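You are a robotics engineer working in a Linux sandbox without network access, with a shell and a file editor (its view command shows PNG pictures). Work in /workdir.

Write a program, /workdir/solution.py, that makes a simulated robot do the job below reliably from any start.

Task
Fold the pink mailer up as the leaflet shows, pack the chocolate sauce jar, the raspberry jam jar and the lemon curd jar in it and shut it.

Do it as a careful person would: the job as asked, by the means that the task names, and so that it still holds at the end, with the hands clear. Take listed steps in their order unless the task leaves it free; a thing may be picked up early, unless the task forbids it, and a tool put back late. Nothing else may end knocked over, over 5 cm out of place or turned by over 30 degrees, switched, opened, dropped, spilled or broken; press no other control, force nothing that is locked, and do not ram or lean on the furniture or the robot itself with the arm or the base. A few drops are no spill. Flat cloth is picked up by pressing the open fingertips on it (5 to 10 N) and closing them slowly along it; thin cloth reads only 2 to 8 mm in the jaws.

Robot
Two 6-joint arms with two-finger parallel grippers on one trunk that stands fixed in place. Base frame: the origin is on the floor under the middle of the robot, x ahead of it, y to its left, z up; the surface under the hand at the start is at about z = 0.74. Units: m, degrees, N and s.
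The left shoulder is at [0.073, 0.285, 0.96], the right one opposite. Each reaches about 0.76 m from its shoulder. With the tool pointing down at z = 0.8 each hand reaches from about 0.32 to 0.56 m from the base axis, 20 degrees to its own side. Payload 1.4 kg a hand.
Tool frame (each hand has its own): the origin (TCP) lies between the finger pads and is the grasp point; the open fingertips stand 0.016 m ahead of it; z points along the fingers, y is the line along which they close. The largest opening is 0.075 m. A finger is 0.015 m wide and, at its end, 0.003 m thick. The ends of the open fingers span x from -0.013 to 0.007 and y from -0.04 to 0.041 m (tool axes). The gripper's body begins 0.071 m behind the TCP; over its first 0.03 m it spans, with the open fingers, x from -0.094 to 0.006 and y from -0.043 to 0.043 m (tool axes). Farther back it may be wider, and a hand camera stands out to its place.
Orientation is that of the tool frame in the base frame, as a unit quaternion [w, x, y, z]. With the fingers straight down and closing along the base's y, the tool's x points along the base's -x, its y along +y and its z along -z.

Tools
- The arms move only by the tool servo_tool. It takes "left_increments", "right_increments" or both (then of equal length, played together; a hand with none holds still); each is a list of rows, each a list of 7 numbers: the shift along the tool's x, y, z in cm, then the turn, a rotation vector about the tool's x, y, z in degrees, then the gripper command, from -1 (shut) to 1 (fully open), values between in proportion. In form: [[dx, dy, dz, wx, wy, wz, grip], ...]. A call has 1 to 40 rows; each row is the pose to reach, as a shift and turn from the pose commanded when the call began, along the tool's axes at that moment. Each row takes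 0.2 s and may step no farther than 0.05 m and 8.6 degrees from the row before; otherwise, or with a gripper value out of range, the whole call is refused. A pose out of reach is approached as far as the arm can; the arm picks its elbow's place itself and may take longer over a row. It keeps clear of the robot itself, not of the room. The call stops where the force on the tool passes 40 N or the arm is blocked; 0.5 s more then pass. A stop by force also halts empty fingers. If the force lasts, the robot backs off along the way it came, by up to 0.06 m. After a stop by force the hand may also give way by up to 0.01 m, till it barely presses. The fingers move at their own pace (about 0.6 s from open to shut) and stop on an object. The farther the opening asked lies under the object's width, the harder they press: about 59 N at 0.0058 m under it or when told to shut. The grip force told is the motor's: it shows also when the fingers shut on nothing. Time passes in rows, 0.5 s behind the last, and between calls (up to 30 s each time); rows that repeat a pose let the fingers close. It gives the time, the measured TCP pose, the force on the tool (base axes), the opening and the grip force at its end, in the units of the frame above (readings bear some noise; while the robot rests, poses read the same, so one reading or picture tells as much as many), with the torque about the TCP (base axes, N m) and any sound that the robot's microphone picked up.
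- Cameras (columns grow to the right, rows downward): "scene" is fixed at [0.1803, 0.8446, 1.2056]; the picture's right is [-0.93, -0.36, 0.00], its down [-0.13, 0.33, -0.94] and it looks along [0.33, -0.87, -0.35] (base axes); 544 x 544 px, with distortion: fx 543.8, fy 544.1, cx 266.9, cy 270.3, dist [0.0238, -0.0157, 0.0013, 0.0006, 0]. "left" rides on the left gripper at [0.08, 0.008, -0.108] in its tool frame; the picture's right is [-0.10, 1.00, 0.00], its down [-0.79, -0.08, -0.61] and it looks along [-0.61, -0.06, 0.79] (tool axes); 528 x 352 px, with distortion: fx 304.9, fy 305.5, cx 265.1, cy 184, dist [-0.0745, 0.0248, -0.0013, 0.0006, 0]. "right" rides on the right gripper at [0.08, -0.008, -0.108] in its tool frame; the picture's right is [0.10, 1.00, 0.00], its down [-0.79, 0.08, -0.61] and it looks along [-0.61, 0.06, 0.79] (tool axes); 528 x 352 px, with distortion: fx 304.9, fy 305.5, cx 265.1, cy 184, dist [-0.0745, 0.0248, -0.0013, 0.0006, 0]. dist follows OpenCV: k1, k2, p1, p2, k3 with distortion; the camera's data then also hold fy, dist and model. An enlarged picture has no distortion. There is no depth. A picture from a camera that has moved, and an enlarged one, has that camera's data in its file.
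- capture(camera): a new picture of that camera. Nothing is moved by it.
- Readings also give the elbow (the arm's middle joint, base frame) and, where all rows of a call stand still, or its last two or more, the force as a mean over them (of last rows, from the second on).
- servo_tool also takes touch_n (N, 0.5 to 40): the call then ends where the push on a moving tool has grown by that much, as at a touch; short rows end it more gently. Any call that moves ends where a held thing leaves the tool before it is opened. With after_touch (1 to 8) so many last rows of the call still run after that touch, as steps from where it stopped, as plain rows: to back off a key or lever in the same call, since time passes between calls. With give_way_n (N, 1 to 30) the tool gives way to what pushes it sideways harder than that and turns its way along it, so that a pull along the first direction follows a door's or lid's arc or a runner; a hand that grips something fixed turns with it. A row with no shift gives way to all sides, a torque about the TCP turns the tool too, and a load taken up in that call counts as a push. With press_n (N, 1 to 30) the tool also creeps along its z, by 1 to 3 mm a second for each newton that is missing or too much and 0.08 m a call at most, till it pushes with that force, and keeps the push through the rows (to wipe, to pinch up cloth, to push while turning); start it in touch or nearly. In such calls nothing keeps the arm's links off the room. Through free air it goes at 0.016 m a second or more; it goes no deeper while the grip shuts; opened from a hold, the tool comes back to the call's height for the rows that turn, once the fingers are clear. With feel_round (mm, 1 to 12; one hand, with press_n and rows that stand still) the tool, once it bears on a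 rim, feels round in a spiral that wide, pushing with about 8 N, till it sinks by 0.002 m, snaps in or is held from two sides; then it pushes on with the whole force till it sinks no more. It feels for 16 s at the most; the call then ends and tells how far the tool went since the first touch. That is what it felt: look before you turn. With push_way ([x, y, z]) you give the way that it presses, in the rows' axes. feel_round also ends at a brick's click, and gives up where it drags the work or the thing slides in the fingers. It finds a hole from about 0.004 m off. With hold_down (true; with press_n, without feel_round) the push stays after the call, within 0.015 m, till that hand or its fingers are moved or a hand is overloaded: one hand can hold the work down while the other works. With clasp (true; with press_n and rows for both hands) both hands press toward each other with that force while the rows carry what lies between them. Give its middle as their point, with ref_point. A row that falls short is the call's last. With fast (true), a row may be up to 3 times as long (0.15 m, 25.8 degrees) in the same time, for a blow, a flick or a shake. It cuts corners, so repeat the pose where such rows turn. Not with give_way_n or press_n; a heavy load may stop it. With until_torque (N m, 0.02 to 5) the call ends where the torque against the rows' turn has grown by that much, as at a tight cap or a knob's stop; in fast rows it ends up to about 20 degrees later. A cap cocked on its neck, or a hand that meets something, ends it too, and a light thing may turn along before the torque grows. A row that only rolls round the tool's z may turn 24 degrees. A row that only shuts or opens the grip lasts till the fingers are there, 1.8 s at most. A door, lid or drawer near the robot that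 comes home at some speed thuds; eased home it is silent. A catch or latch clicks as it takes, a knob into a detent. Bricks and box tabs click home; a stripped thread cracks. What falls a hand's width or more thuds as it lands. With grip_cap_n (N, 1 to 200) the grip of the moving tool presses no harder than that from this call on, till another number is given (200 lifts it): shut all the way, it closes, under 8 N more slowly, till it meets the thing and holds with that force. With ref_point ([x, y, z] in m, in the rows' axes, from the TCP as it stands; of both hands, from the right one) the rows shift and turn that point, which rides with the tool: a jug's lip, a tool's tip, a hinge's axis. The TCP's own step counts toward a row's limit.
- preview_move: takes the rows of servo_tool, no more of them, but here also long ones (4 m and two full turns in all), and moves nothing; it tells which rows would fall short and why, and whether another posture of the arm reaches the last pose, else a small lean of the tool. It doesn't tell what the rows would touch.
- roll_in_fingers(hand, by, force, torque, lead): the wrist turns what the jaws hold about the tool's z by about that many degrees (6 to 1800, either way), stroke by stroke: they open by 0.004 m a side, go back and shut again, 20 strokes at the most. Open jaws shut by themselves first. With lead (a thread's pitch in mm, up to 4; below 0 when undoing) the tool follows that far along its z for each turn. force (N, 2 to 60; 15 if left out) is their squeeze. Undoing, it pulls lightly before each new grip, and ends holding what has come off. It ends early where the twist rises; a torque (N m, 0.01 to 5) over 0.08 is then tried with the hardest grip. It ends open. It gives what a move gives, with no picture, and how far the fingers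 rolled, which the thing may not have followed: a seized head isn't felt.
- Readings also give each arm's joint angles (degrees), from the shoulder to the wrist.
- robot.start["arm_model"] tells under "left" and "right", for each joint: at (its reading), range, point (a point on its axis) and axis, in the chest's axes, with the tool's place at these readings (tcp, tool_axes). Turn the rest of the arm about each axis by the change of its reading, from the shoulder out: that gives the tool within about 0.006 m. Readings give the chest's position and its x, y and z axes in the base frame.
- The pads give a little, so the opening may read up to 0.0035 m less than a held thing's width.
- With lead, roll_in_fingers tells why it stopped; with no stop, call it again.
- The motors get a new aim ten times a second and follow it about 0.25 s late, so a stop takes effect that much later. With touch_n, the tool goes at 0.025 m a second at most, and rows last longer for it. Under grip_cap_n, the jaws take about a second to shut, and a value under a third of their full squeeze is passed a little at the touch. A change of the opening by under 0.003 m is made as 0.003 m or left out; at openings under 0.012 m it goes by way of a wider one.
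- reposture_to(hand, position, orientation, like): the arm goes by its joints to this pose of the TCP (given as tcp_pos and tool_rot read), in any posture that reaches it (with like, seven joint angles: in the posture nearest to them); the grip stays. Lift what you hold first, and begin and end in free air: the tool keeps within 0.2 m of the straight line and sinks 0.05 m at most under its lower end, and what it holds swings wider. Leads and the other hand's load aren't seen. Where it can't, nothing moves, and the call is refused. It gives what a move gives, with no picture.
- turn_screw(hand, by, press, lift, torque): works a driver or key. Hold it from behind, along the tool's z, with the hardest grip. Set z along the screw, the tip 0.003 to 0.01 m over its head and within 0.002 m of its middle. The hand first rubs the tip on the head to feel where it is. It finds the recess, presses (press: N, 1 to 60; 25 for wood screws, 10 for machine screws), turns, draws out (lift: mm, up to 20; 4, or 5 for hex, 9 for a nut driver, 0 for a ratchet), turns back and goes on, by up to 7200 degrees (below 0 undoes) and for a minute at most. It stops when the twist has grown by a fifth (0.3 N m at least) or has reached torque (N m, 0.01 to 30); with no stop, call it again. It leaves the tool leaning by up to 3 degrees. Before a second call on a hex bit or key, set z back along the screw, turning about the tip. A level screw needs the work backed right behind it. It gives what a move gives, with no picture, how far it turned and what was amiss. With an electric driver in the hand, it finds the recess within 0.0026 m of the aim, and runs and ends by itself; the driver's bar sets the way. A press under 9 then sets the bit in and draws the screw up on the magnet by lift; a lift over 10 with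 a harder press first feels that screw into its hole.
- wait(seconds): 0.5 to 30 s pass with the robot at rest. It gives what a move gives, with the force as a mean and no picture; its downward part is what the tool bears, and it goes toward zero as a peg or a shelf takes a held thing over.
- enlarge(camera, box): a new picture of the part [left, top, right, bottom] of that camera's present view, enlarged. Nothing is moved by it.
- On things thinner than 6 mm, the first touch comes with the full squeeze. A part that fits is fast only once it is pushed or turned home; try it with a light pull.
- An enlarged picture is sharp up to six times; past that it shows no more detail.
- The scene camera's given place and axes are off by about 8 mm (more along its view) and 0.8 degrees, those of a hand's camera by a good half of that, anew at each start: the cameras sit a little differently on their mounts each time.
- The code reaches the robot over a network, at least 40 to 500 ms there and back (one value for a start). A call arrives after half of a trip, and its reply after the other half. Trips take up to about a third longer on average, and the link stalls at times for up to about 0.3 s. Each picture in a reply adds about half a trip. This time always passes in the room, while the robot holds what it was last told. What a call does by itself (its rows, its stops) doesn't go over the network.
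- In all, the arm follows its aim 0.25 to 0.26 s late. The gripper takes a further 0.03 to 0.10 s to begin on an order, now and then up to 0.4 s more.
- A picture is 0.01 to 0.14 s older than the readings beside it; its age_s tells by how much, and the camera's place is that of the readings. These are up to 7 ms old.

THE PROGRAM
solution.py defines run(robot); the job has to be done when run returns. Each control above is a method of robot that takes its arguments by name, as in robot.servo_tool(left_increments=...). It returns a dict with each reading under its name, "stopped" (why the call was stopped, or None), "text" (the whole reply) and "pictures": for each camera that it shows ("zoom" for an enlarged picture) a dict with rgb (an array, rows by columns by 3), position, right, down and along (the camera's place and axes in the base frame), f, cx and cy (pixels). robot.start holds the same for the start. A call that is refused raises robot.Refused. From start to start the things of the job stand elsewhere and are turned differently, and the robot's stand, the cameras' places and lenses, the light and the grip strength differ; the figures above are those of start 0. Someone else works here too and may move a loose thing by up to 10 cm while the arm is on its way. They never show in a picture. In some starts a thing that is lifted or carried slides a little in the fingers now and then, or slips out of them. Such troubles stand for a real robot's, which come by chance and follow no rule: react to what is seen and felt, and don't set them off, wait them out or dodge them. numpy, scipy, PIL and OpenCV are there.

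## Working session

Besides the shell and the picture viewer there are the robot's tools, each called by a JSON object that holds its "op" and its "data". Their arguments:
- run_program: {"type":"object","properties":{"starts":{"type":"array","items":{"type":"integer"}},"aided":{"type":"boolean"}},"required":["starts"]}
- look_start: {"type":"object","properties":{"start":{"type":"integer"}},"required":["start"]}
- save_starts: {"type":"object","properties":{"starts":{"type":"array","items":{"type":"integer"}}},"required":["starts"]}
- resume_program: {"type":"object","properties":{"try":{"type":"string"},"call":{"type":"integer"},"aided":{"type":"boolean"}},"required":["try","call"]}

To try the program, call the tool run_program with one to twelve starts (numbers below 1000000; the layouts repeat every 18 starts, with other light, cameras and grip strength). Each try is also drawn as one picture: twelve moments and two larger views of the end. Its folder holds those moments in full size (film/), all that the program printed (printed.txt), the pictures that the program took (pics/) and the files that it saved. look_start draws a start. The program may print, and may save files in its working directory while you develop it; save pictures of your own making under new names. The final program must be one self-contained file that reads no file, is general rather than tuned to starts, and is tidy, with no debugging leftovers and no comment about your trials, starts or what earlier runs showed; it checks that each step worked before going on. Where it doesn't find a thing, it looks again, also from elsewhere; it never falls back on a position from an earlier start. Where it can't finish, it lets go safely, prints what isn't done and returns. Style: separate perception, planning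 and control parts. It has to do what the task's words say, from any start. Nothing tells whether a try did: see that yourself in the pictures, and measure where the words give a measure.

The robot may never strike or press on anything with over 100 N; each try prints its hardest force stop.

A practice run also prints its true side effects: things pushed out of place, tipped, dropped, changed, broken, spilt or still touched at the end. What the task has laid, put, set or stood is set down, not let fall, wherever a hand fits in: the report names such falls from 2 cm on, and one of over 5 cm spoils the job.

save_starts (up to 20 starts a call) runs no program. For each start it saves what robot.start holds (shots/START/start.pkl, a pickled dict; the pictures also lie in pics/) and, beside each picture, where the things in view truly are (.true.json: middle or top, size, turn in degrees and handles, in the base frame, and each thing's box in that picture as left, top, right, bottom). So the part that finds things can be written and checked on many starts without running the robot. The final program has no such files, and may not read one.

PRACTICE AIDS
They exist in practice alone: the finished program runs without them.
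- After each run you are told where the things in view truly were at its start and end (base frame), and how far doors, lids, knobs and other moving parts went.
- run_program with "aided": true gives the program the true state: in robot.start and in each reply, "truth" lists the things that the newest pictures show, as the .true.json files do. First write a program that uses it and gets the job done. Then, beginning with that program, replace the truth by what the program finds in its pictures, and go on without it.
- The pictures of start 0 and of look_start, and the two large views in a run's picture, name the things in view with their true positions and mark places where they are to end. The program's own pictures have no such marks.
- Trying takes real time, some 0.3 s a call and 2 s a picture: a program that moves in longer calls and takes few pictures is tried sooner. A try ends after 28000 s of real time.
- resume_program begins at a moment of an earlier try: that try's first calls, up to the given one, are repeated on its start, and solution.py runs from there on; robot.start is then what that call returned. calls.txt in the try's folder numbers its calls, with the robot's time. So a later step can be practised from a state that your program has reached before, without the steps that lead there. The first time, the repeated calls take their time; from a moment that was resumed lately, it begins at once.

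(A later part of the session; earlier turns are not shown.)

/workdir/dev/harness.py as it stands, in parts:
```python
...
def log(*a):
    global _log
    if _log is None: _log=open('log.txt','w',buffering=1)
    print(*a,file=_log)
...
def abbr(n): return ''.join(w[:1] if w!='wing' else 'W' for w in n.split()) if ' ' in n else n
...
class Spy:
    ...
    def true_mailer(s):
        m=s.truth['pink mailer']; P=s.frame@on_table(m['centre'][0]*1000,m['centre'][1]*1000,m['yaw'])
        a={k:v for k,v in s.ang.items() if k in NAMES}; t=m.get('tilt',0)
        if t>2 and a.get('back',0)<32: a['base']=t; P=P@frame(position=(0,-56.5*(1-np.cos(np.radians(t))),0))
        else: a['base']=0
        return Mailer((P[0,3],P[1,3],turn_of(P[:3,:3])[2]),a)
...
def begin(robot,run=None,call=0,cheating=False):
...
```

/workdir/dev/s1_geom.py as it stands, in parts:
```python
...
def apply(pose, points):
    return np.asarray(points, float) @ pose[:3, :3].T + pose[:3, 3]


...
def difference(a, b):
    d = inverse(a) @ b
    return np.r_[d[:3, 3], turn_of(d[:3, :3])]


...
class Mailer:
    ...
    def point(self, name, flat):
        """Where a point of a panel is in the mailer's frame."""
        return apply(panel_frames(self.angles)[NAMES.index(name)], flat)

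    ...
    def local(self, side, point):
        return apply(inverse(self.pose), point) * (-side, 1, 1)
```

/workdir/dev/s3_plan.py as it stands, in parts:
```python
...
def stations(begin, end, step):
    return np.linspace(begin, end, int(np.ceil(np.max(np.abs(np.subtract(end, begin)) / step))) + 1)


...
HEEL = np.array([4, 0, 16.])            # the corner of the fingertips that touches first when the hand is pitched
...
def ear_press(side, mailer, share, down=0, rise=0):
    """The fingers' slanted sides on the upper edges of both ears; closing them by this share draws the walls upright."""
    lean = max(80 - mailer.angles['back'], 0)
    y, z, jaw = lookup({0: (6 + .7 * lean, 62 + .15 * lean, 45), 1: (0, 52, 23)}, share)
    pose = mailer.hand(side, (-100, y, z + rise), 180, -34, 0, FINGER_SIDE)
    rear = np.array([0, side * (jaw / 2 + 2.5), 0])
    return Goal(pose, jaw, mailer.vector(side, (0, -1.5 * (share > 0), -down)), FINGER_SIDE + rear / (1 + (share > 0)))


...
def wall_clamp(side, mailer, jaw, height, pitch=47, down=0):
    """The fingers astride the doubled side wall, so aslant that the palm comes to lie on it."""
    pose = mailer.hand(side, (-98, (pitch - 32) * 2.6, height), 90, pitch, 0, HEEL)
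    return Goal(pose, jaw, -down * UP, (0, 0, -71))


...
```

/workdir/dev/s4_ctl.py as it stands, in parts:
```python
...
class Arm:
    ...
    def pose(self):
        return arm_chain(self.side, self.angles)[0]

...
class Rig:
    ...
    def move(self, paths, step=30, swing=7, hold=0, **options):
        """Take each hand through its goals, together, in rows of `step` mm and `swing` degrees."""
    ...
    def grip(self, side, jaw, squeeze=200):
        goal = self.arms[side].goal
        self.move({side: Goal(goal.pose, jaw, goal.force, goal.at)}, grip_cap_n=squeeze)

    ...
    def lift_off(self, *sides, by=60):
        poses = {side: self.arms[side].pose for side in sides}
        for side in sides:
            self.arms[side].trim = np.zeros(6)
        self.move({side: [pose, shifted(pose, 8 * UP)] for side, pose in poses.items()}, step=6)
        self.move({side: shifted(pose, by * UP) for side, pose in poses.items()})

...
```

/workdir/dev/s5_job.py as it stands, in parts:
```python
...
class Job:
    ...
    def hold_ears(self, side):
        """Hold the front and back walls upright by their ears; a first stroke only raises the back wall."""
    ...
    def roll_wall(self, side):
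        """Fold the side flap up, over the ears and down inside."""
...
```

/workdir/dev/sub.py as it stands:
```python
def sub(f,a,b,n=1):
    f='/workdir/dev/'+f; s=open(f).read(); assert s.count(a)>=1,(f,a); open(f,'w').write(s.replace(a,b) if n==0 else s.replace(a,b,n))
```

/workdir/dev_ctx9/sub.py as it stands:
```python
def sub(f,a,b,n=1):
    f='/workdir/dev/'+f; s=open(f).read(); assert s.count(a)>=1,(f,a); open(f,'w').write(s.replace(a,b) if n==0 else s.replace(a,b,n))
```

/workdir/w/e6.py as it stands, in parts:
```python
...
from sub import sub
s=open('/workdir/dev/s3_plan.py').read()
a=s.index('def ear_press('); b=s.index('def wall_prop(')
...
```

```bash
cd /workdir && grep -hE "  ears |#[0-9]+ ears" runs/086_start247/log.txt runs/086_start251/log.txt | cut -c1-150; python3 - <<'EOF'
import sys; sys.path.insert(0,'/workdir/dev')
from sub import sub
sub('/workdir/dev/s3_plan.py',"{0: (6 + .7 * lean, 62 + .15 * lean, 45), 1: (0, 52, 23)}","{0: (8 + .7 * lean, 62 + .15 * lean, 45), 1: (2, 52, 23)}")
EOF
cat > solution.py <<'EOF'
import sys; sys.path.insert(0,'/workdir/dev')
from harness import *
@guarded
def run(robot):
    job=begin(robot,'075_start231',491); rig=job.rig; side=RIGHT; s=rig.robot; arm=rig.arms[side]
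    def st(tag):
        t=s.true_mailer(); d=difference(wall_clamp(side,t,0,15).pose,arm.pose); R=t.pose[:3,:3].T@arm.pose[:3,:3]
        log(s.n,tag,'w%.1f/%.0f'%(arm.opening,s.last['right_grasp_force']),np.round(arm.load),np.round(t.local(side,apply(arm.pose,HEEL)),1),'yaw %.1f roll %.1f'%(np.degrees(R[1,1]),np.degrees(R[2,1])),*('%s %.1f'%(abbr(k),s.ang[k]) for k in ('right outer wall','right wall top','right inner wall','back','front')),'tab',t.point('right inner wall',(236,0,0)))
    job.hold_ears(LEFT); job.roll_wall(side); m=job.mailer
    m=m.at(m.place+(0,0,-2))
    rig.move({side: wall_clamp(side, m, 30, 23)}, step=4, swing=3, hold=1); st('tilted')
    rig.nip(side, stations(18, 14, 1.4)); st('narrow')
    rig.grip(side,0); st('hard')
    rig.grip(side,0,3); st('cap3')
    rig.move({side: arm.goal},hold=3); st('wait')
    rig.move({side: wall_clamp(side, m, None, 15)}, step=4, hold=1); st('down')
    for F in (5,10,15,19):
        rig.move({side: wall_clamp(side, m, None, 15, down=F)}, step=4, hold=1); st('F%d'%F)
    rig.lift_off(LEFT); st('left off')
EOF
```

```text
#478 ears l [-99   4  55] miss [-1 -4 -3] w23.6/0 F [ 0  1 14] (356 43 -90) row:46 lfe:94 front:90 rbe:95 low:31 back:87
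#485 ears l [-100    4   54] miss [ 0 -4 -2] w21.7/0 F [ 0  2 14] (356 44 -90) row:46 front:89 rbe:95 low:31 back:90 lbe:94
#525 ears l [-101    2   55] miss [ 1 -2 -3] w23.2/0 F [ 0  1 14] (360 48 -91) row:44 front:90 back:86 low:31
#534 ears l [-97   2  55] miss [-3 -2 -3] w23.8/0 F [ 1  1 14] (359 48 -91) row:44 front:88 back:88 low:31 lfe:97Traceback (most recent call last):
  File "<stdin>", line 3, in <module>
  File "/workdir/dev/sub.py", line 2, in sub
    f='/workdir/dev/'+f; s=open(f).read(); assert s.count(a)>=1,(f,a); open(f,'w').write(s.replace(a,b) if n==0 else s.replace(a,b,n))
                           ~~~~^^^
FileNotFoundError: [Errno 2] No such file or directory: '/workdir/dev//workdir/dev/s3_plan.py'
```

{"op": "resume_program", "data": {"try": "075_start231", "call": 491, "aided": true}}

```text
start 231: the program ran to its end; ended at 872 s after 51 calls; force stops 0; side effects: mailer right side is still touched; mailer right inner is still touched; mailer right roll is still touched; picture: runs/087_start231/film.png
truly, at the start (base frame, m): pink mailer middle [0.298, -0.132, 0.741], turned -78.0 degrees; chocolate sauce jar middle [0.478, -0.273, 0.759], turned -43.0 degrees; pink mailer inside top [0.302, -0.131, 0.743], turned -78.0 degrees; raspberry jam jar middle [0.485, 0.124, 0.759], turned -174.0 degrees; lemon curd jar middle [0.496, -0.522, 0.759], turned 85.0 degrees; pink mailer left outer wall middle [0.269, 0.0, 0.741], turned to -0.0 degrees (shut 90.0, open 0.0); pink mailer left wall top middle [0.261, 0.034, 0.741], turned to 0.0 degrees (shut 90.0, open 0.0); pink mailer right inner wall middle [0.342, -0.331, 0.741], turned to 0.0 degrees (shut 90.0, open 0.0); pink mailer left back ear middle [0.356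, 0.009, 0.741], turned to 0.0 degrees (shut 90.0, open 0.0); pink mailer left inner wall middle [0.254, 0.067, 0.741], turned to 0.0 degrees (shut 90.0, open 0.0); pink mailer right wall top middle [0.334, -0.298, 0.741], turned to 0.0 degrees (shut 90.0, open 0.0); pink mailer front wall middle [0.212, -0.151, 0.741], turned to 0.0 degrees (shut 90.0, open 0.0); pink mailer back wall middle [0.384, -0.113, 0.741], turned to -0.0 degrees (shut 90.0, open 0.0); pink mailer right outer wall middle [0.327, -0.264, 0.741], turned to -0.0 degrees (shut 90.0, open 0.0); pink mailer right front ear middle [0.24, -0.273, 0.741], turned to -0.0 degrees (shut 90.0, open 0.0); pink mailer left lid wing middle [0.444, 0.018, 0.741], turned to 0.0 degrees (shut 90.0, open 0.0)
truly, at the end (base frame, m): pink mailer middle [0.36, 0.052, 0.742], turned -88.0 degrees; pink mailer inside top [0.364, 0.052, 0.743], turned -88.0 degrees; raspberry jam jar middle [0.443, 0.385, 0.759], turned -174.0 degrees; pink mailer right outer wall middle [0.363, -0.052, 0.773], turned to 89.7 degrees (shut 90.0, open 0.0); pink mailer right inner wall middle [0.363, -0.045, 0.774], turned to 98.5 degrees (shut 90.0, open 0.0); pink mailer right wall top middle [0.363, -0.048, 0.805], turned to 81.9 degrees (shut 90.0, open 0.0); pink mailer right front ear middle [0.332, -0.049, 0.771], turned to 89.5 degrees (shut 90.0, open 0.0); pink mailer left lid wing middle [0.418, 0.169, 0.86], turned to 0.7 degrees (shut 90.0, open 0.0); pink mailer left back ear middle [0.39, 0.152, 0.773], turned to 92.3 degrees (shut 90.0, open 0.0); pink mailer right lid wing middle [0.424, -0.062, 0.86], turned to 0.1 degrees (shut 90.0, open 0.0); pink mailer lid middle [0.421, 0.053, 0.86], turned to -0.2 degrees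 (shut 90.0, open 0.0); pink mailer left front ear middle [0.327, 0.151, 0.771], turned to 90.3 degrees (shut 90.0, open 0.0); pink mailer back wall middle [0.418, 0.053, 0.773], turned to 87.8 degrees (shut 90.0, open 0.0); pink mailer left outer wall middle [0.357, 0.182, 0.759], turned to 33.1 degrees (shut 90.0, open 0.0); pink mailer left wall top middle [0.356, 0.211, 0.778], turned to -0.3 degrees (shut 90.0, open 0.0); pink mailer front wall middle [0.304, 0.05, 0.773], turned to 91.2 degrees (shut 90.0, open 0.0)
truly, parts that move: pink mailer left outer wall turns from 90 (shut) to 0 (open) degrees: -0 at the start, -0 to 43.1 on the way, 33.1 at the end; pink mailer left wall top turns from 90 (shut) to 0 (open) degrees: 0 at the start, -0.3 to 1.2 on the way, -0.3 at the end; pink mailer right inner wall turns from 90 (shut) to 0 (open) degrees: 0 at the start, 0 to 107.5 on the way, 98.5 at the end; pink mailer left back ear turns from 90 (shut) to 0 (open) degrees: 0 at the start, 0 to 99.4 on the way, 92.3 at the end; pink mailer left inner wall turns from 90 (shut) to 0 (open) degrees: 0 at the start, 0 to 1.2 on the way, -0 at the end; pink mailer right wall top turns from 90 (shut) to 0 (open) degrees: 0 at the start, 0 to 98.5 on the way, 81.9 at the end; pink mailer front wall turns from 90 (shut) to 0 (open) degrees: 0 at the start, 0 to 92 on the way, 91.2 at the end; pink mailer back wall turns from 90 (shut) to 0 (open) degrees: -0 at the start, -0 to 88.2 on the way, 87.8 at the end
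```

```bash
cd /workdir; cat runs/087_start231/log.txt | grep -vE "sweep|roll [0-9]{3}" | cut -c1-220
```

```text
   glance 0.73 0.99 1737 [ 1.5  1.1 -0. ]
#500 ears l [-99   3  54] miss [-1 -3 -2] w22.8/0 F [ 1  1 14] (360 45 -91) low:31 front:92 back:85 row:44
#508 ears l [-100    3   54] miss [ 0 -3 -2] w22.6/0 F [ 1  2 15] (360 45 -91) low:31 front:90 back:88 row:44
531 tilted w29.6/1 [-1.  2.  1.] [-91.3  27.9  23.5] yaw 1.5 roll 1.9 row 88.9 rwt 97.8 riw 56.7 back 88.0 front 89.9 tab [69.6  0.   7.4]
532 narrow w19.2/4 [-2. -1.  2.] [-96.6  29.8  25.8] yaw 3.3 roll 1.7 row 89.3 rwt 82.9 riw 83.7 back 88.2 front 89.9 tab [82.1  0.   4.3]
533 hard w8.8/44 [-2. -0.  1.] [-101.3   30.    26.6] yaw 1.9 roll -0.1 row 90.0 rwt 72.7 riw 107.5 back 88.2 front 91.2 tab [97.1  0.   3.5]
534 cap3 w9.6/7 [-1. -0.  3.] [-101.    29.7   26.6] yaw 1.9 roll -0.1 row 89.9 rwt 72.8 riw 107.3 back 88.2 front 91.2 tab [97.   0.   3.5]
535 wait w9.6/7 [ 0. -1.  2.] [-101.    29.7   26.6] yaw 1.9 roll -0.1 row 89.9 rwt 72.9 riw 107.3 back 88.2 front 91.2 tab [97.1  0.   3.5]
536 down w9.6/5 [-2. -0.  5.] [-102.2   29.1   25.4] yaw 3.1 roll -0.4 row 89.9 rwt 75.2 riw 105.0 back 88.2 front 91.2 tab [97.   0.   3.2]
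537 F5 w9.6/6 [-3.  0.  6.] [-101.2   31.6   23.6] yaw 3.3 roll -0.2 row 89.8 rwt 78.0 riw 102.3 back 88.2 front 91.2 tab [97.1  0.   2.9]
538 F10 w10.0/5 [-0. -0.  7.] [-99.8  32.9  20.7] yaw 3.8 roll 0.2 row 89.7 rwt 79.6 riw 100.7 back 88.2 front 91.2 tab [97.   0.   2.7]
#539  > heard: click, click
539 F15 w10.0/5 [ 1.  1. 12.] [-99.5  32.6  16.6] yaw 3.6 roll 0.3 row 89.8 rwt 80.1 riw 100.2 back 88.2 front 91.2 tab [97.   0.   2.7]
540 F19 w10.0/5 [ 2.  1. 16.] [-98.6  32.6  16.9] yaw 3.7 roll 0.9 row 89.7 rwt 80.5 riw 99.8 back 88.2 front 91.2 tab [97.   0.   2.6]
542 left off w10.0/5 [ 2.  1. 16.] [-98.6  32.5  16.8] yaw 3.7 roll 0.9 row 89.7 rwt 81.9 riw 98.5 back 87.8 front 91.2 tab [97.1  0.   2.5]
```

```bash
cd /workdir && ls dev && wc -l dev/s*.py && cat dev/s5_job.py
```

```text
__pycache__
build.py
coll.py
data.py
dry.py
ev.py
evj.py
full.py
harness.py
l.sh
last.sh
mont.py
old
r.sh
s1_geom.py
s2_see.py
s3_plan.py
s4_ctl.py
s5_job.py
sub.py
  389 dev/s1_geom.py
  372 dev/s2_see.py
  285 dev/s3_plan.py
  220 dev/s4_ctl.py
  670 dev/s5_job.py
    2 dev/sub.py
 1938 total
from s4_ctl import *

# ----------------------------------------------------------------------------------------------
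# The job
# ----------------------------------------------------------------------------------------------
JARS = ('raspberry jam jar', 'chocolate sauce jar', 'lemon curd jar')
def cheat(*a): pass                                                                     # DEV
def checkpoint(*a): pass                                                                # DEV


class Unfinished(Exception):
    """A step failed however often it was tried."""


class Job:
    def __init__(self, robot):
        self.rig, self.mailer = Rig(robot), None
        self.jars, self.packed = {}, {}         # name -> place on the table; name -> place in the mailer's frame
        self.carried = None                     # name of the jar in hand, and the pose it was taken at
        self.doubts = set()                     # creases that were worked on since the last survey
        self.latched = set()                    # sides whose tabs have clicked
        self.touched = self.startled = False
        self.onlookers = set()

    # ---- Moving about ----

    def things(self, but=None):
        """Points all over what stands on the table."""
        jars = [jar_cloud(place) for name, place in self.jars.items() if name != but]
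        return np.concatenate([self.mailer.cloud() if self.mailer else np.zeros((0, 3)), *jars])

    def travel(self, paths, floor=0):
        """Go over everything on the table; a hand that has only been looking gets out of the way."""
        paths, self.onlookers = {side: MIDDLE.hand(side, *REST) for side in self.onlookers} | paths, set()
        self.rig.travel(paths, Skyline(self.things(), floor))

    def approach(self, paths, floor=0):
        """Travel to just short of the card; before the first touch after a survey, see that it still lies there."""
        self.travel(paths, floor)
        if not self.touched:
            self.touched = True
            self.rig.move({side: self.rig.arms[side].goal for side in paths})
            fit = Fit(self.without_jars([self.rig.look(side) for side in paths]), self.mailer).refined({}, (4, 4, 1.5))
            note('   glance %.2f %.2f %.0f' % (fit.agreement, fit.cover, fit.score), fit.mailer.place - self.mailer.place)
            self.confirm(fit.agreement > .4 and fit.cover > .7 and norm(fit.mailer.place - self.mailer.place) < 8, 'mailer')

    def confirm(self, there, what):
        """Break off if a glance misses the thing, unless a full look has just found it after such a glance."""
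        self.startled = not there and not self.startled
        if self.startled:
            raise Trouble(f'the {what} seems to have been moved')

    def rest(self, *sides):
        self.travel({side: MIDDLE.hand(side, *REST) for side in sides}, 150)

    def look_from(self, stand, spots, sides=BOTH, floor=100):
        views = []
        for spot in spots:
            self.travel({side: Goal(stand.hand(side, *spot), OPENING) for side in sides}, floor)
            self.rig.move({side: self.rig.arms[side].goal for side in sides})
            views += [self.rig.look(side) for side in sides]
        self.onlookers = set(sides)
        return views

    # ---- Looking ----

    def calibrate(self, views):
        """Find the blank, and from views of it the errors of both arms' joints and cameras; tells if they agree."""
        arms = self.rig.arms
        self.mailer = Mailer(search_mailer(views, {}, (380, 0, -90), (190, 260, 63)))
        self.rest(*BOTH)
        stand, shots, mount_fits = Mailer(np.clip(self.mailer.place, (320, -60, -90), (370, 60, -90))), [], {}
        for side, arm in arms.items():
            for spot in CALIBRATION_VIEWS:
                shots.append((side, *self.look_from(stand, [spot], [side], 90), arm.angles - arm.offset))
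            mount_fits[side] = fit_mount([view for s, view, _ in shots if s == side], arm.nominal_mount)
            self.rest(side)
        for _ in range(2):
            sightings = [(side, angles, *found) for side, view, angles in shots if (found := locate_camera(view, self.mailer))]
            if min(sum(s[0] == side for s in sightings) for side in BOTH) < 2:
                return False
            offsets, mounts, self.mailer, errors = solve_calibration(
                sightings, {side: arm.nominal_mount for side, arm in arms.items()}, mount_fits, self.mailer)
            note('calibration', errors, self.mailer.place)
            for side, view, angles in shots:
                view.camera = arm_chain(side, angles + offsets[side])[0] @ mounts[side]
        if len(errors) < 9 or errors.max() > 5:
            return False
        for side, arm in arms.items():
            arm.offset, arm.mount = offsets[side], mounts[side]
        cheat(self, 'frame')                                                            # DEV
        return True

    def find_blank(self):
        views = [self.rig.look(side, self.rig.robot.start) for side in BOTH]
        for spots in (OVERVIEWS[:1], OVERVIEWS[:2], OVERVIEWS):
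            if self.calibrate(views + self.look_from(MIDDLE, spots, floor=200)):
                return
            views = []
        raise Unfinished('finding the mailer')

    def without_jars(self, views, but=None):
        places = self.jars | {name: apply(self.mailer.pose, (*spot, 0))[:2] for name, spot in self.packed.items()}
        return [view.without(jar_cloud(place) for name, place in places.items() if name != but) for view in views]

    def survey(self):
        """Look where the mailer lies and how its creases stand."""
        for last, spots in ((False, LOOKOUTS), (False, OVERVIEWS[:2]), (True, LOOKOUTS)):
            views = self.look_from(lookout(self.mailer), spots)
            fit = recognise(self.without_jars(views), self.mailer, self.doubts)
            note('   survey %.2f %.2f' % (fit.agreement, fit.cover))
            self.mailer = fit.mailer
            if fit.sound and spots is LOOKOUTS or last and fit.agreement > .55 and fit.cover > .7:
                self.doubts, self.touched = set(), False
                cheat(self, 'mailer')                                                   # DEV
                return
        raise Unfinished('finding the mailer')

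    def spot(self, place):
        return self.mailer.local(LEFT, (*place, TABLE))[:2]

    def in_box(self, place):
        return self.locked(LEFT) and (np.abs(self.spot(place)) < (82, 42)).all()

    def saw_jar(self, name, place):
        if self.in_box(place):
            self.packed[name] = self.spot(place)
            self.jars.pop(name, None)
        else:
            self.jars[name] = place
            self.packed.pop(name, None)

    def find_jars(self):
        """Look for every jar that is not packed: by its colour or, if glare hides that, as the one jar that is left."""
        views, missing = [], [name for name in JARS if name not in self.packed]
        for spots, sure in zip(JAR_LOOKOUTS, (.45, .4, .3)):
            views += self.look_from(MIDDLE, spots) if missing else []
            for name in list(missing):
                if (place := find_jar(views, name, sure)) is not None:
                    self.saw_jar(name, place)
                    missing.remove(name)
            if len(missing) == 1:
                bare = [view.without(self.mailer.panels()) for view in self.without_jars(views, missing[0])]
                if (place := find_jar(bare, None, .46)) is not None:
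                    self.saw_jar(missing.pop(), place)
        if missing:
            raise Unfinished('finding the ' + ' and the '.join(missing))

    def check_packing(self):
        """Look into the box for the jars that should be in it, and around it for the others."""
        views = self.look_from(lookout(self.mailer), [INSIDE_VIEW])
        self.survey()
        for name in set(JARS) - set(self.jars):
            place = find_jar(views, name, .3, self.mailer.place[:2], (100, 100), TABLE + CARD)
            if place is not None and self.in_box(place) and norm(self.spot(place) - self.packed.get(name, np.inf)) > 12:
                self.saw_jar(name, place)
        self.find_jars()

    def expect(self, angles):
        self.mailer = self.mailer.but(angles)
        self.doubts |= set(angles)

    # ---- Taking hold of the card ----

    def hold(self, side, how):
        spot, jaw, force = how
        pose = self.mailer.hand(side, *spot, HEEL)
        self.approach({side: Goal(shifted(pose, 70 * UP), jaw)}, 80)
        self.rig.press({side: pose}, force, jaw)
        rep(side, 'hold')

    def pinch(self, side, pose, jaw, what):
        rig = self.rig
        self.approach({side: Goal(backed(pose, 60), jaw)}, 80)
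        rig.reach({side: pose}, step=20, within=2.5)
        rig.grip(side, 0, 60)
        rep(side, 'pinched ' + what)
        if not 1.2 < rig.arms[side].opening < 5:
            raise Trouble(f'the {what} is not in the fingers')

    def pinch_front(self, side, x=-65, pitch=25):
        angle = self.mailer.angles['front']
        self.pinch(side, front_pinch(side, self.mailer, x, (angle + max(angle, 88)) / 2, pitch=pitch).pose, 40, 'front wall')

    def hold_front(self, side, down=6):
        self.pinch_front(side)
        self.rig.move({side: front_pinch(side, self.mailer, -65, 90, 32, 25, down)}, swing=5, hold=1)
        self.expect({'front': 90})

    def hold_ears(self, side):
        """Hold the front and back walls upright by their ears; a first stroke only raises the back wall."""
        rig = self.rig
        self.approach({side: ear_press(side, self.mailer, 0, rise=60)})
        for first in (True, False):
            m = self.mailer
            rig.reach({side: ear_press(side, m, 0, rise=14)}, step=20, within=1.5)
            self.expect({'front': 90, 'back': 90})
            rig.move({side: [ear_press(side, m, 0), ear_press(side, m, 0, 6)]}, step=5, hold=1)
            rig.follow(side, [ear_press(side, m, share, 13) for share in (.33, .67, 1)], .4, step=8, grip_cap_n=15, hold=1)
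            rep(side, 'ears', at=FINGER_SIDE)
            if first:
                rig.lift_off(side, by=25)

    def hold_tuck(self, side):
        m = self.mailer
        lid = m.angles['lid']
        tuck = max(m.angles['tuck'], 4 - lid)
        offset = m.vector(side, (0, .45 * (tuck - m.angles['tuck']), 0))
        self.pinch(side, shifted(tuck_pinch(side, m, lid, tuck).pose, offset), 60, 'tuck')
        self.expect({'lid': -20, 'tuck': max(tuck, 24)})
        self.rig.move({side: tuck_pinch(side, m, -20, max(tuck, 24), 0, 5)}, hold=1)

    # ---- Moving the mailer ----

    def bring(self, station, within=(18, 25, 7)):
        self.ensure('moving the mailer', lambda: (np.abs(self.mailer.place - station.place) < within).all(),
                    lambda: self.move_mailer(station.place), tries=7)

    def move_mailer(self, place, x=-55):
        """Drag the flat blank; take the tray by its front wall, unless that is too near the robot."""
        if self.angle('front') < 60:
            return self.drag(place, BOTH, ON_BLANK, 5)
        ends = self.mailer, self.mailer.at(place)
        room, side = max((min(ease(s, front_pinch(s, m, x, 88).pose, 40) for m in ends), s) for s in BOTH)
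        if room < 8 and self.mailer.place[0] < place[0] - 40 and not self.packed:
            return self.drag(np.r_[place[:2], self.mailer.place[2]], [side], IN_TRAY, 8)
        self.pinch_front(side, x, 18)
        self.slide(place, side, x)
        self.rig.let_go(side)

    def drag(self, place, sides, spots, force):
        rig, way = self.rig, place - self.mailer.place
        place = self.mailer.place + way / np.ceil((norm(way[:2]) + 3.5 * abs(way[2])) / 200)
        ways = {side: drag_poses(side, self.mailer, place, spots) for side in sides}
        self.approach({side: Goal(shifted(ways[side][0], 50 * UP), 0) for side in sides}, 80)
        rig.press({side: ways[side][0] for side in sides}, force)
        self.mailer = self.mailer.at(place)
        for k in (1, 2, 3, 4, 5, 5):
            goals = {}
            for side in sides:
                way = (ways[side][k] - rig.arms[side].pose)[:3, 3] * (1, 1, 0)
                rig.arms[side].learn(.5)
                goals[side] = Goal(ways[side][k], force=force * (.4 * way / max(norm(way), 4) - UP))
            rig.move(goals, step=12)
        rig.lift_off(*sides, by=80)

    def slide(self, place, side, x):
        stops = [self.mailer.at(p) for p in np.linspace(self.mailer.place, place, 5)]
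        self.mailer = stops[-1]
        self.rig.reach({side: [front_pinch(side, m, x, 88) for m in stops]}, step=12, swing=4, within=2)

    # ---- Front and back walls ----

    def flip_front(self, side=RIGHT):
        """Lift the flat front wall by its edge with one pad while the other fingertip stands in its crease."""
        self.bring(SLANTED, (9, 12, 4))
        rig, arm, m = self.rig, self.rig.arms[side], self.mailer
        self.expect({'front': sprung(112)})

        def stance(*how, **more):
            return flip_goal(side, m, *how, **more)
        wide, lifted = 74, m.angles['front'] > 20
        self.approach({side: stance(-2.5, wide, wide, rise=90)})
        rig.reach({side: stance(-2.5, wide, wide, rise=8)}, step=20)
        rig.move({side: stance(-2.5, wide, wide, rise=-2)}, step=5)
        for _ in range(6):
            press, jaw = 14 if lifted else 20, 43
            rig.move({side: stance(-2.5, wide, wide, press, 0, .35)}, step=12, swing=5, hold=1)
            rig.move({side: [stance(-2.5, 69, j, press, 4, .7) for j in np.linspace(wide - 4, jaw, 7)]}, grip_cap_n=10, hold=2)
            if lifted:
                rig.grip(side, jaw := 0, 14)
            rep(side, 'closed', at=finger_tip(1, arm.opening))
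            grasp = arm.opening + 2
            if grasp > jaw + 10:
                rig.move({side: [stance(roll, grasp, jaw, *lookup({15: (press, 4), 38: (12, -1), 65: (10, -2.5)}, roll))
                                 for roll in np.linspace(2, 52, 6)]}, swing=6, grip_cap_n=15)
                lifted |= arm.opening > jaw + 4
                rep(side, 'rolled', at=finger_tip(1, arm.opening))
            if arm.opening < (20 if jaw else 42):
                break
            rig.move({side: [stance(18, grasp, jaw, 12), stance(18, wide - 2, wide - 2, 12)]}, swing=5, hold=1)
        else:
            raise Trouble('the front wall would not lift')
        rig.move({side: front_pinch(side, m, 25, 90, 5, down=8)}, grip_cap_n=60, hold=2)
        rep(side, 'pinched')
        rig.move({side: [front_pinch(side, m, 25, angle, 5, down=down) for angle, down in ((112, 7), (90, 5), (62, 0))]}, swing=5)
< truncated lines 315-375 >
...g(top) - way * lead, 15)])
        rig.withdraw(side)

    def fold_ears(self, side):
        self.bring(HOME)
        self.hold(-side, ON_FLAP)
        for name in ('back ear', 'front ear'):
            if self.mailer.angle(side, name) < 82:
                self.bend(side, name, 172)
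        self.expect({'front': 74, 'back': 62})
        self.rig.withdraw(-side)

    def raise_flap(self, side):
        """Tilt the mailer by its front wall, get a finger under the side flap and crease it."""
        self.bring(HOME)
        rig, m = self.rig, self.mailer
        self.pinch_front(-side)
        held = front_pinch(-side, m, -65, 89, 32, 25)
        above, beside, under = hook_path(side, m, side_goal(side, m, 14), 8)
        self.travel({side: above}, 100)
        rig.reach({-side: [held, shifted(held.pose, 45 * UP)], side: beside}, step=15, within=2.5)
        rig.reach({side: under}, step=15, within=3)
        self.expect({'front': 85, part(side, 'outer wall'): 45})
        rig.move({-side: [held, Goal(held.pose, 0, -5 * UP, held.at)], side: side_goal(side, m, 22)}, step=10, hold=1)
        rig.sweep(side, [side_goal(side, m, a, 1) for a in stations(35, 117, 16)], [side_goal(side, m, a) for a in (100, 84, 66, 50)])
        rig.move({side: shifted(rig.arms[side].goal.pose, m.vector(side, (-25, 0, 50)))})
        rig.let_go(-side)

    def roll_wall(self, side):
        """Fold the side flap up, over the ears and down inside."""
        rig, m = self.rig, self.mailer
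        outer, *curl = (m.angle(side, name) for name in SIDE_CREASES)
        stroke, upright, onward = (wall_prop, 94, 215) if sum(curl) > 45 else (side_goal, 117, 130)
        path = hook_path(side, m, stroke(side, m, max(outer - 15, 14)), 8)
        self.travel({side: path[0]})
        rig.reach({side: path[1:]}, within=3)
        self.expect({part(side, name): 90 for name in SIDE_CREASES})
        rig.sweep(side, [stroke(side, m, a, 1) for a in stations(max(outer, 30), upright, 16)])
        for fold in stations(onward, 250, 12):
            rig.follow(side, side_goal(side, m, fold, 2 * (fold < 205)), .5, step=10, grip_cap_n=15)
            rep(side, 'roll %d' % fold, 2, at=finger_tip(-1, rig.arms[side].opening))
        rig.arms[side].trim = np.zeros(6)
        rig.move({side: wall_clamp(side, m, 30, 17, 40)}, step=4, swing=3)

    def seat_wall(self, side, force, squeeze):
        """Lean the palm on the doubled wall, squeezed beforehand or not, and nip it ever narrower till its tabs click."""
        rig, m = self.rig, self.mailer
        if rig.clicks >= 2:
            return
        rig.move({side: wall_clamp(side, m, 30, 30 if squeeze else 23)}, step=4, swing=3, hold=1)
        rep(side, 'tilted', at=HEEL)
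        rig.nip(side, stations(18, 14, 1.4))
        if rig.arms[side].opening > 24:
            raise Trouble('the inner wall is jammed')
        for jaw in (4, 13) * squeeze:
            rig.grip(side, jaw)
        rep(side, 'narrow', at=HEEL)
        rig.move({side: [wall_clamp(side, m, None, 15), wall_clamp(side, m, None, 15, down=force)]}, step=4, hold=1)
        rep(side, 'palm', at=HEEL)
        for jaw in (12, 10, 9, 8, 7, 6, 4):
            if rig.clicks < 2:
                rig.grip(side, jaw)
                rig.grip(side, max(jaw + 4, 13))
                rep(side, 'nipped %d' % jaw, 2, at=HEEL)
        rig.move({side: wall_clamp(side, m, None, 13, down=15)}, step=4, hold=3)
        rep(side, 'home', at=HEEL)

    def lock_wall(self, side):
        self.bring(LOCKING, (14, 25, 7))
        rig = self.rig
        rig.clicks = 0
        self.latched.discard(side)
        take, leave = (self.hold_front, rig.let_go) if self.locked(-side) else (self.hold_ears, rig.lift_off)
        take(-side)
        if self.turned_in(side):
            self.expect({part(side, name): 90 for name in SIDE_CREASES})
            self.travel({side: wall_clamp(side, self.mailer, 44, 85)})
            rig.reach({side: wall_clamp(side, self.mailer, 44, 30)}, step=12, within=2.5)
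        else:
            self.roll_wall(side)
        self.seat_wall(side, 8, squeeze=False)
        self.seat_wall(side, 14, squeeze=True)
        leave(-side)
        self.seat_wall(side, 11, squeeze=True)
        self.seat_wall(side, 6, squeeze=False)
        if rig.clicks < 2:
            raise Trouble('the tabs did not click')
        self.latched.add(side)
        rig.grip(side, OPENING)
        rig.lift_off(side, by=75)

    def turned_in(self, side):
        return sum(self.angle(name, side) for name in SIDE_CREASES) > 255

    def locked(self, side):
        return side in self.latched and self.turned_in(side)

    # ---- Jars ----

    def take_jar(self, name, pitches):
        rig, place = self.rig, self.jars[name]
        side = jar_side(place)
        pose, _ = jar_grasp(side, place, self.things(name), pitches)
        self.travel({side: Goal(shifted(pose, 70 * UP), OPENING)}, 60)
        rig.move({side: rig.arms[side].goal})
        self.confirm(jar_stands(rig.look(side), place), name)
        rig.reach({side: pose}, step=15, within=2.5)
        rig.grip(side, 0, 30)
        rep(side, 'took ' + name, at=(0, 0, 0))
        if not 37 < rig.arms[side].opening < 47:
            raise Trouble(f'the {name} is not in the fingers')
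        rig.arms[side].laden, self.carried = True, (name, pose)
        del self.jars[name]
        rig.move({side: shifted(pose, 15 * UP)}, step=10)
        return side, pose

    def set_jar(self, side, pose, jaw=OPENING):
        """Lower the jar in hand until it stands, and let go of it."""
        rig, arm = self.rig, self.rig.arms[side]
        rig.move({side: shifted(pose, 18 * UP)}, step=15, hold=1)
        if arm.miss()[2] < -15:
            raise Trouble('there is something under the jar')
        rig.settle([side], 1.5)
        hanging = arm.load[2]
        for rise in (10, 4, -3):
            rig.move({side: shifted(pose, rise * UP)}, step=4, hold=1)
            rep(side, 'lowered', at=(0, 0, 0))
            if arm.load[2] > hanging + 7:
                break
        arm.laden = False
        if arm.opening > 37:
            self.saw_jar(self.carried[0], pose[:2, 3])
        rig.grip(side, jaw)
        rig.move({side: shifted(pose, 75 * UP)}, step=12)

    def parking(self, name):
        return parking_spot(self.jars[name], [place for key, place in self.jars.items() if key != name], needed_room(self.mailer))

    def in_the_way(self):
        room = needed_room(self.mailer)
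        return [name for name, place in self.jars.items() if room.query(place)[0] < JAR_RADIUS + 22 and norm(self.parking(name) - place) > 15]

    def park_jar(self, name):
        spot = self.parking(name)
        side, pose = self.take_jar(name, ASLANT)
        pose, _ = jar_grasp(side, spot, self.things(), [pitch_of(pose)])
        self.travel({side: shifted(pose, 18 * UP)}, 10)
        self.set_jar(side, pose)

    def pack_jar(self, name, slot):
        if not handy(self.jars[name]):
            return self.park_jar(name)
        self.bring(HOME)
        rig, m = self.rig, self.mailer
        side, pose = self.take_jar(name, UPRIGHT)
        slot = free_slot(slot, self.packed.values())
        pose = m.hand(side, (-side * slot[0], slot[1], GRIP_HEIGHT + CARD), 0, pitch_of(pose), at=(0, 0, 0))
        self.travel({side: shifted(pose, m.vector(side, (-165 + side * slot[0], -10, 15)))}, 10)
        rig.move({side: [shifted(pose, m.vector(side, (-155 + side * slot[0], -5, 85))), shifted(pose, 85 * UP)]}, step=25)
        rig.settle([side], 2)
        self.set_jar(side, pose, 52)

    # ---- Lid ----

    def lean_lid(self, side=LEFT):
        self.bring(HOME)
        self.hold_front(-side, 8)
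        self.bend(side, 'lid', -52, 12)
        self.rig.let_go(-side)

    def fold_wing(self, side):
        self.bring(HOME)
        self.hold_tuck(-side)
        self.bend(side, 'wing', 174, 18)
        self.rig.let_go(-side)

    def fold_tuck(self, side=LEFT, top=100):
        self.bring(HOME)
        rig, m = self.rig, self.mailer
        self.hold_tuck(side)
        self.expect({'tuck': sprung(top)})
        for tuck in stations(45, top, 20):
            rig.follow(side, tuck_pinch(side, m, -24, tuck, 0, 3), .5, swing=6)
        rep(side, 'tuck')
        rig.arms[side].trim = np.zeros(6)
        rig.move({side: [tuck_pinch(side, m, -20, tuck) for tuck in stations(top - 10, sprung(top), 15)]}, swing=6)
        rig.let_go(side)

    def shut(self, side=LEFT, top=122, low=46):
        """Lower the lid, curl the tuck in behind the front wall and press the lid down."""
        self.bring(HOME, (14, 25, 6))
        rig, arm, m = self.rig, self.rig.arms[side], self.mailer
        lid, tuck = m.angles['lid'], m.angles['tuck']
        first = straddle(side, m, lid - 2, tuck - 5, wide=OPENING).pose
        self.approach({side: Goal(shifted(first, 30 * UP), OPENING)})
        rig.reach({side: first}, step=15, within=2.5)
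        self.expect({'lid': low, 'tuck': 70})
        for angle in stations(min(lid + 8, low), low, 12):
            rig.follow(side, straddle(side, m, angle, np.interp(angle, (lid, lid + 30), (tuck, 70)), 0, 2.5, OPENING), .5, step=10)
        rep(side, 'lowered', at=finger_tip(-1, arm.opening))
        self.travel({-side: Goal(backstop(-side, m, 72, 70), OPENING)})
        rig.reach({-side: [backstop(-side, m, 72, 10), backstop(-side, m, 58, 8)]}, step=15, within=2)
        rig.press({-side: backstop(-side, m, 58, 0)}, 14, OPENING)
        arm.trim = np.zeros(6)
        for angle in stations(80, top, 11):
            rig.follow(side, straddle(side, m, low + 2, angle, np.interp(angle, (70, 105), (1, 4)), 3), .6, step=10, grip_cap_n=25, hold=1)
            rep(side, 'tuck %d' % angle, 2, at=finger_tip(-1, arm.opening))
        for angle in (56, 62, 68):
            rig.follow(side, straddle(side, m, angle, top - 4, 3, 4), .5, step=10, hold=1)
            rep(side, 'lid %d' % angle, at=finger_tip(-1, arm.opening))
        self.expect({'lid': 90, 'tuck': 90})
        for step in ((71, 30, 42, 4), (73, 16, 42, 4), (75, 4, 48, 4), (82, -4, 58, 5), (90, -6, 62, 7), (92, -6, 62, 12)):
            rig.follow(side, lid_press(side, m, *step), .3, step=8, hold=1)
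            rep(side, 'press %d' % step[0], 2, at=finger_tip(1, arm.opening))
            if arm.miss(finger_tip(-side, arm.opening))[2] < -15:
                raise Trouble('the lid is blocked')
        rig.withdraw(side)
        rig.withdraw(-side, 90)

    # ---- Sequence ----

    def put_back(self, side):
        """Set the jar in hand down where it was taken or, failing that, where the hand is."""
        pose = self.carried[1]
        try:
            self.travel({side: shifted(pose, 18 * UP)}, 10)
        except Trouble:
            pose = self.rig.arms[side].pose
            pose = shifted(pose, UP * (TABLE + GRIP_HEIGHT - pose[2, 3]))
        if self.rig.arms[side].laden:
            self.set_jar(side, pose)

    def release(self):
        """Let go of everything gently and draw both hands back."""
        rig = self.rig
        for side, arm in rig.arms.items():
            try:
                arm.trim = np.zeros(6)
                if arm.laden:
                    self.put_back(side)
                rig.move({side: Goal(arm.pose, min(arm.opening + 22, OPENING))}, step=8, hold=2)
                if self.mailer and Skyline(self.mailer.cloud(), 60).lack(side, arm.pose, arm.opening) > 0:
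                    rig.withdraw(side)
            except Trouble as trouble:
                note('release', trouble)
                print(f'letting go: {trouble}')

    def attempt(self, what, act):
        try:
            act()
            return True
        except Trouble as trouble:
            print(f'{what}: {trouble}')
            note('TROUBLE', trouble)
            self.release()
            return False

    def look(self, how):
        if not any(self.attempt('looking', how) for _ in range(3)):
            raise Unfinished('looking at the work')

    def ensure(self, what, done, act, look=None, tries=4):
        """Act, and look at the outcome, until it is done."""
        while not done():
            if not tries:
                raise Unfinished(what)
            tries -= 1
            note('--', what, tries)
            self.attempt(what, act)
            self.look(look or self.survey)
            checkpoint(self, what)

    def angle(self, name, side=LEFT):
        return self.mailer.angle(side, name)

    def prepare(self):
        self.look(self.find_blank)
        self.look(self.find_jars)
        checkpoint(self, 'calibrated')
        self.ensure('making room', lambda: not self.in_the_way(), lambda: self.park_jar(self.in_the_way()[0]), self.find_jars, 7)
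        self.look(self.survey)

    def fold_walls(self):
        self.ensure('lifting the front wall', lambda: self.angle('front') > 45, self.flip_front)
        self.ensure('folding the front wall', lambda: self.angle('front') > 76, self.fold_front)
        self.ensure('folding the back wall', lambda: self.angle('back') > 66, self.fold_back)

    def turn_in_ears(self):
        for side in (RIGHT, LEFT):
            self.ensure('folding the ' + part(side, 'ears'), lambda: min(self.angle(n, side) for n in ('front ear', 'back ear')) > 82,
                        lambda: self.fold_ears(side))

    def fold_sides(self):
        for side in (LEFT, RIGHT):
            self.ensure('raising the ' + part(side, 'outer wall'), lambda: self.angle('outer wall', side) > 28, lambda: self.raise_flap(side))
        for side in (RIGHT, LEFT):
            self.ensure('locking the ' + part(side, 'inner wall'), lambda: self.locked(side), lambda: self.lock_wall(side))

    def pack(self):
        self.ensure('opening the lid', lambda: self.angle('lid') < -12, self.lean_lid)
        self.look(self.find_jars)
        for name, slot in zip(sorted(JARS, key=lambda name: -self.jars[name][1]), SLOTS):
            self.ensure('packing the ' + name, lambda: name in self.packed, lambda: self.pack_jar(name, slot), self.check_packing, 6)

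    def close(self):
        for side in BOTH:
            self.ensure('folding the ' + part(side, 'wing'), lambda: self.angle('wing', side) > 84, lambda: self.fold_wing(side))
        self.ensure('folding the tuck', lambda: self.angle('tuck') > 42, self.fold_tuck)
        self.ensure('shutting the lid', lambda: self.angle('lid') > 85, self.shut)


def run(robot):
    job = Job(robot)
    stages = {'finding the things': job.prepare, 'the front and back walls': job.fold_walls, 'the ears': job.turn_in_ears,
              'the side walls': job.fold_sides, 'packing the jars': job.pack, 'shutting the lid': job.close}
    try:
        for name in list(stages):
            stages[name]()
            del stages[name]
    except Unfinished as step:
        print(f'Gave up on {step}. Not done: {", ".join(stages)}.')
    else:
        print('The mailer is folded, packed and shut.')
    job.attempt('drawing the hands back', lambda: job.rest(*BOTH))
```

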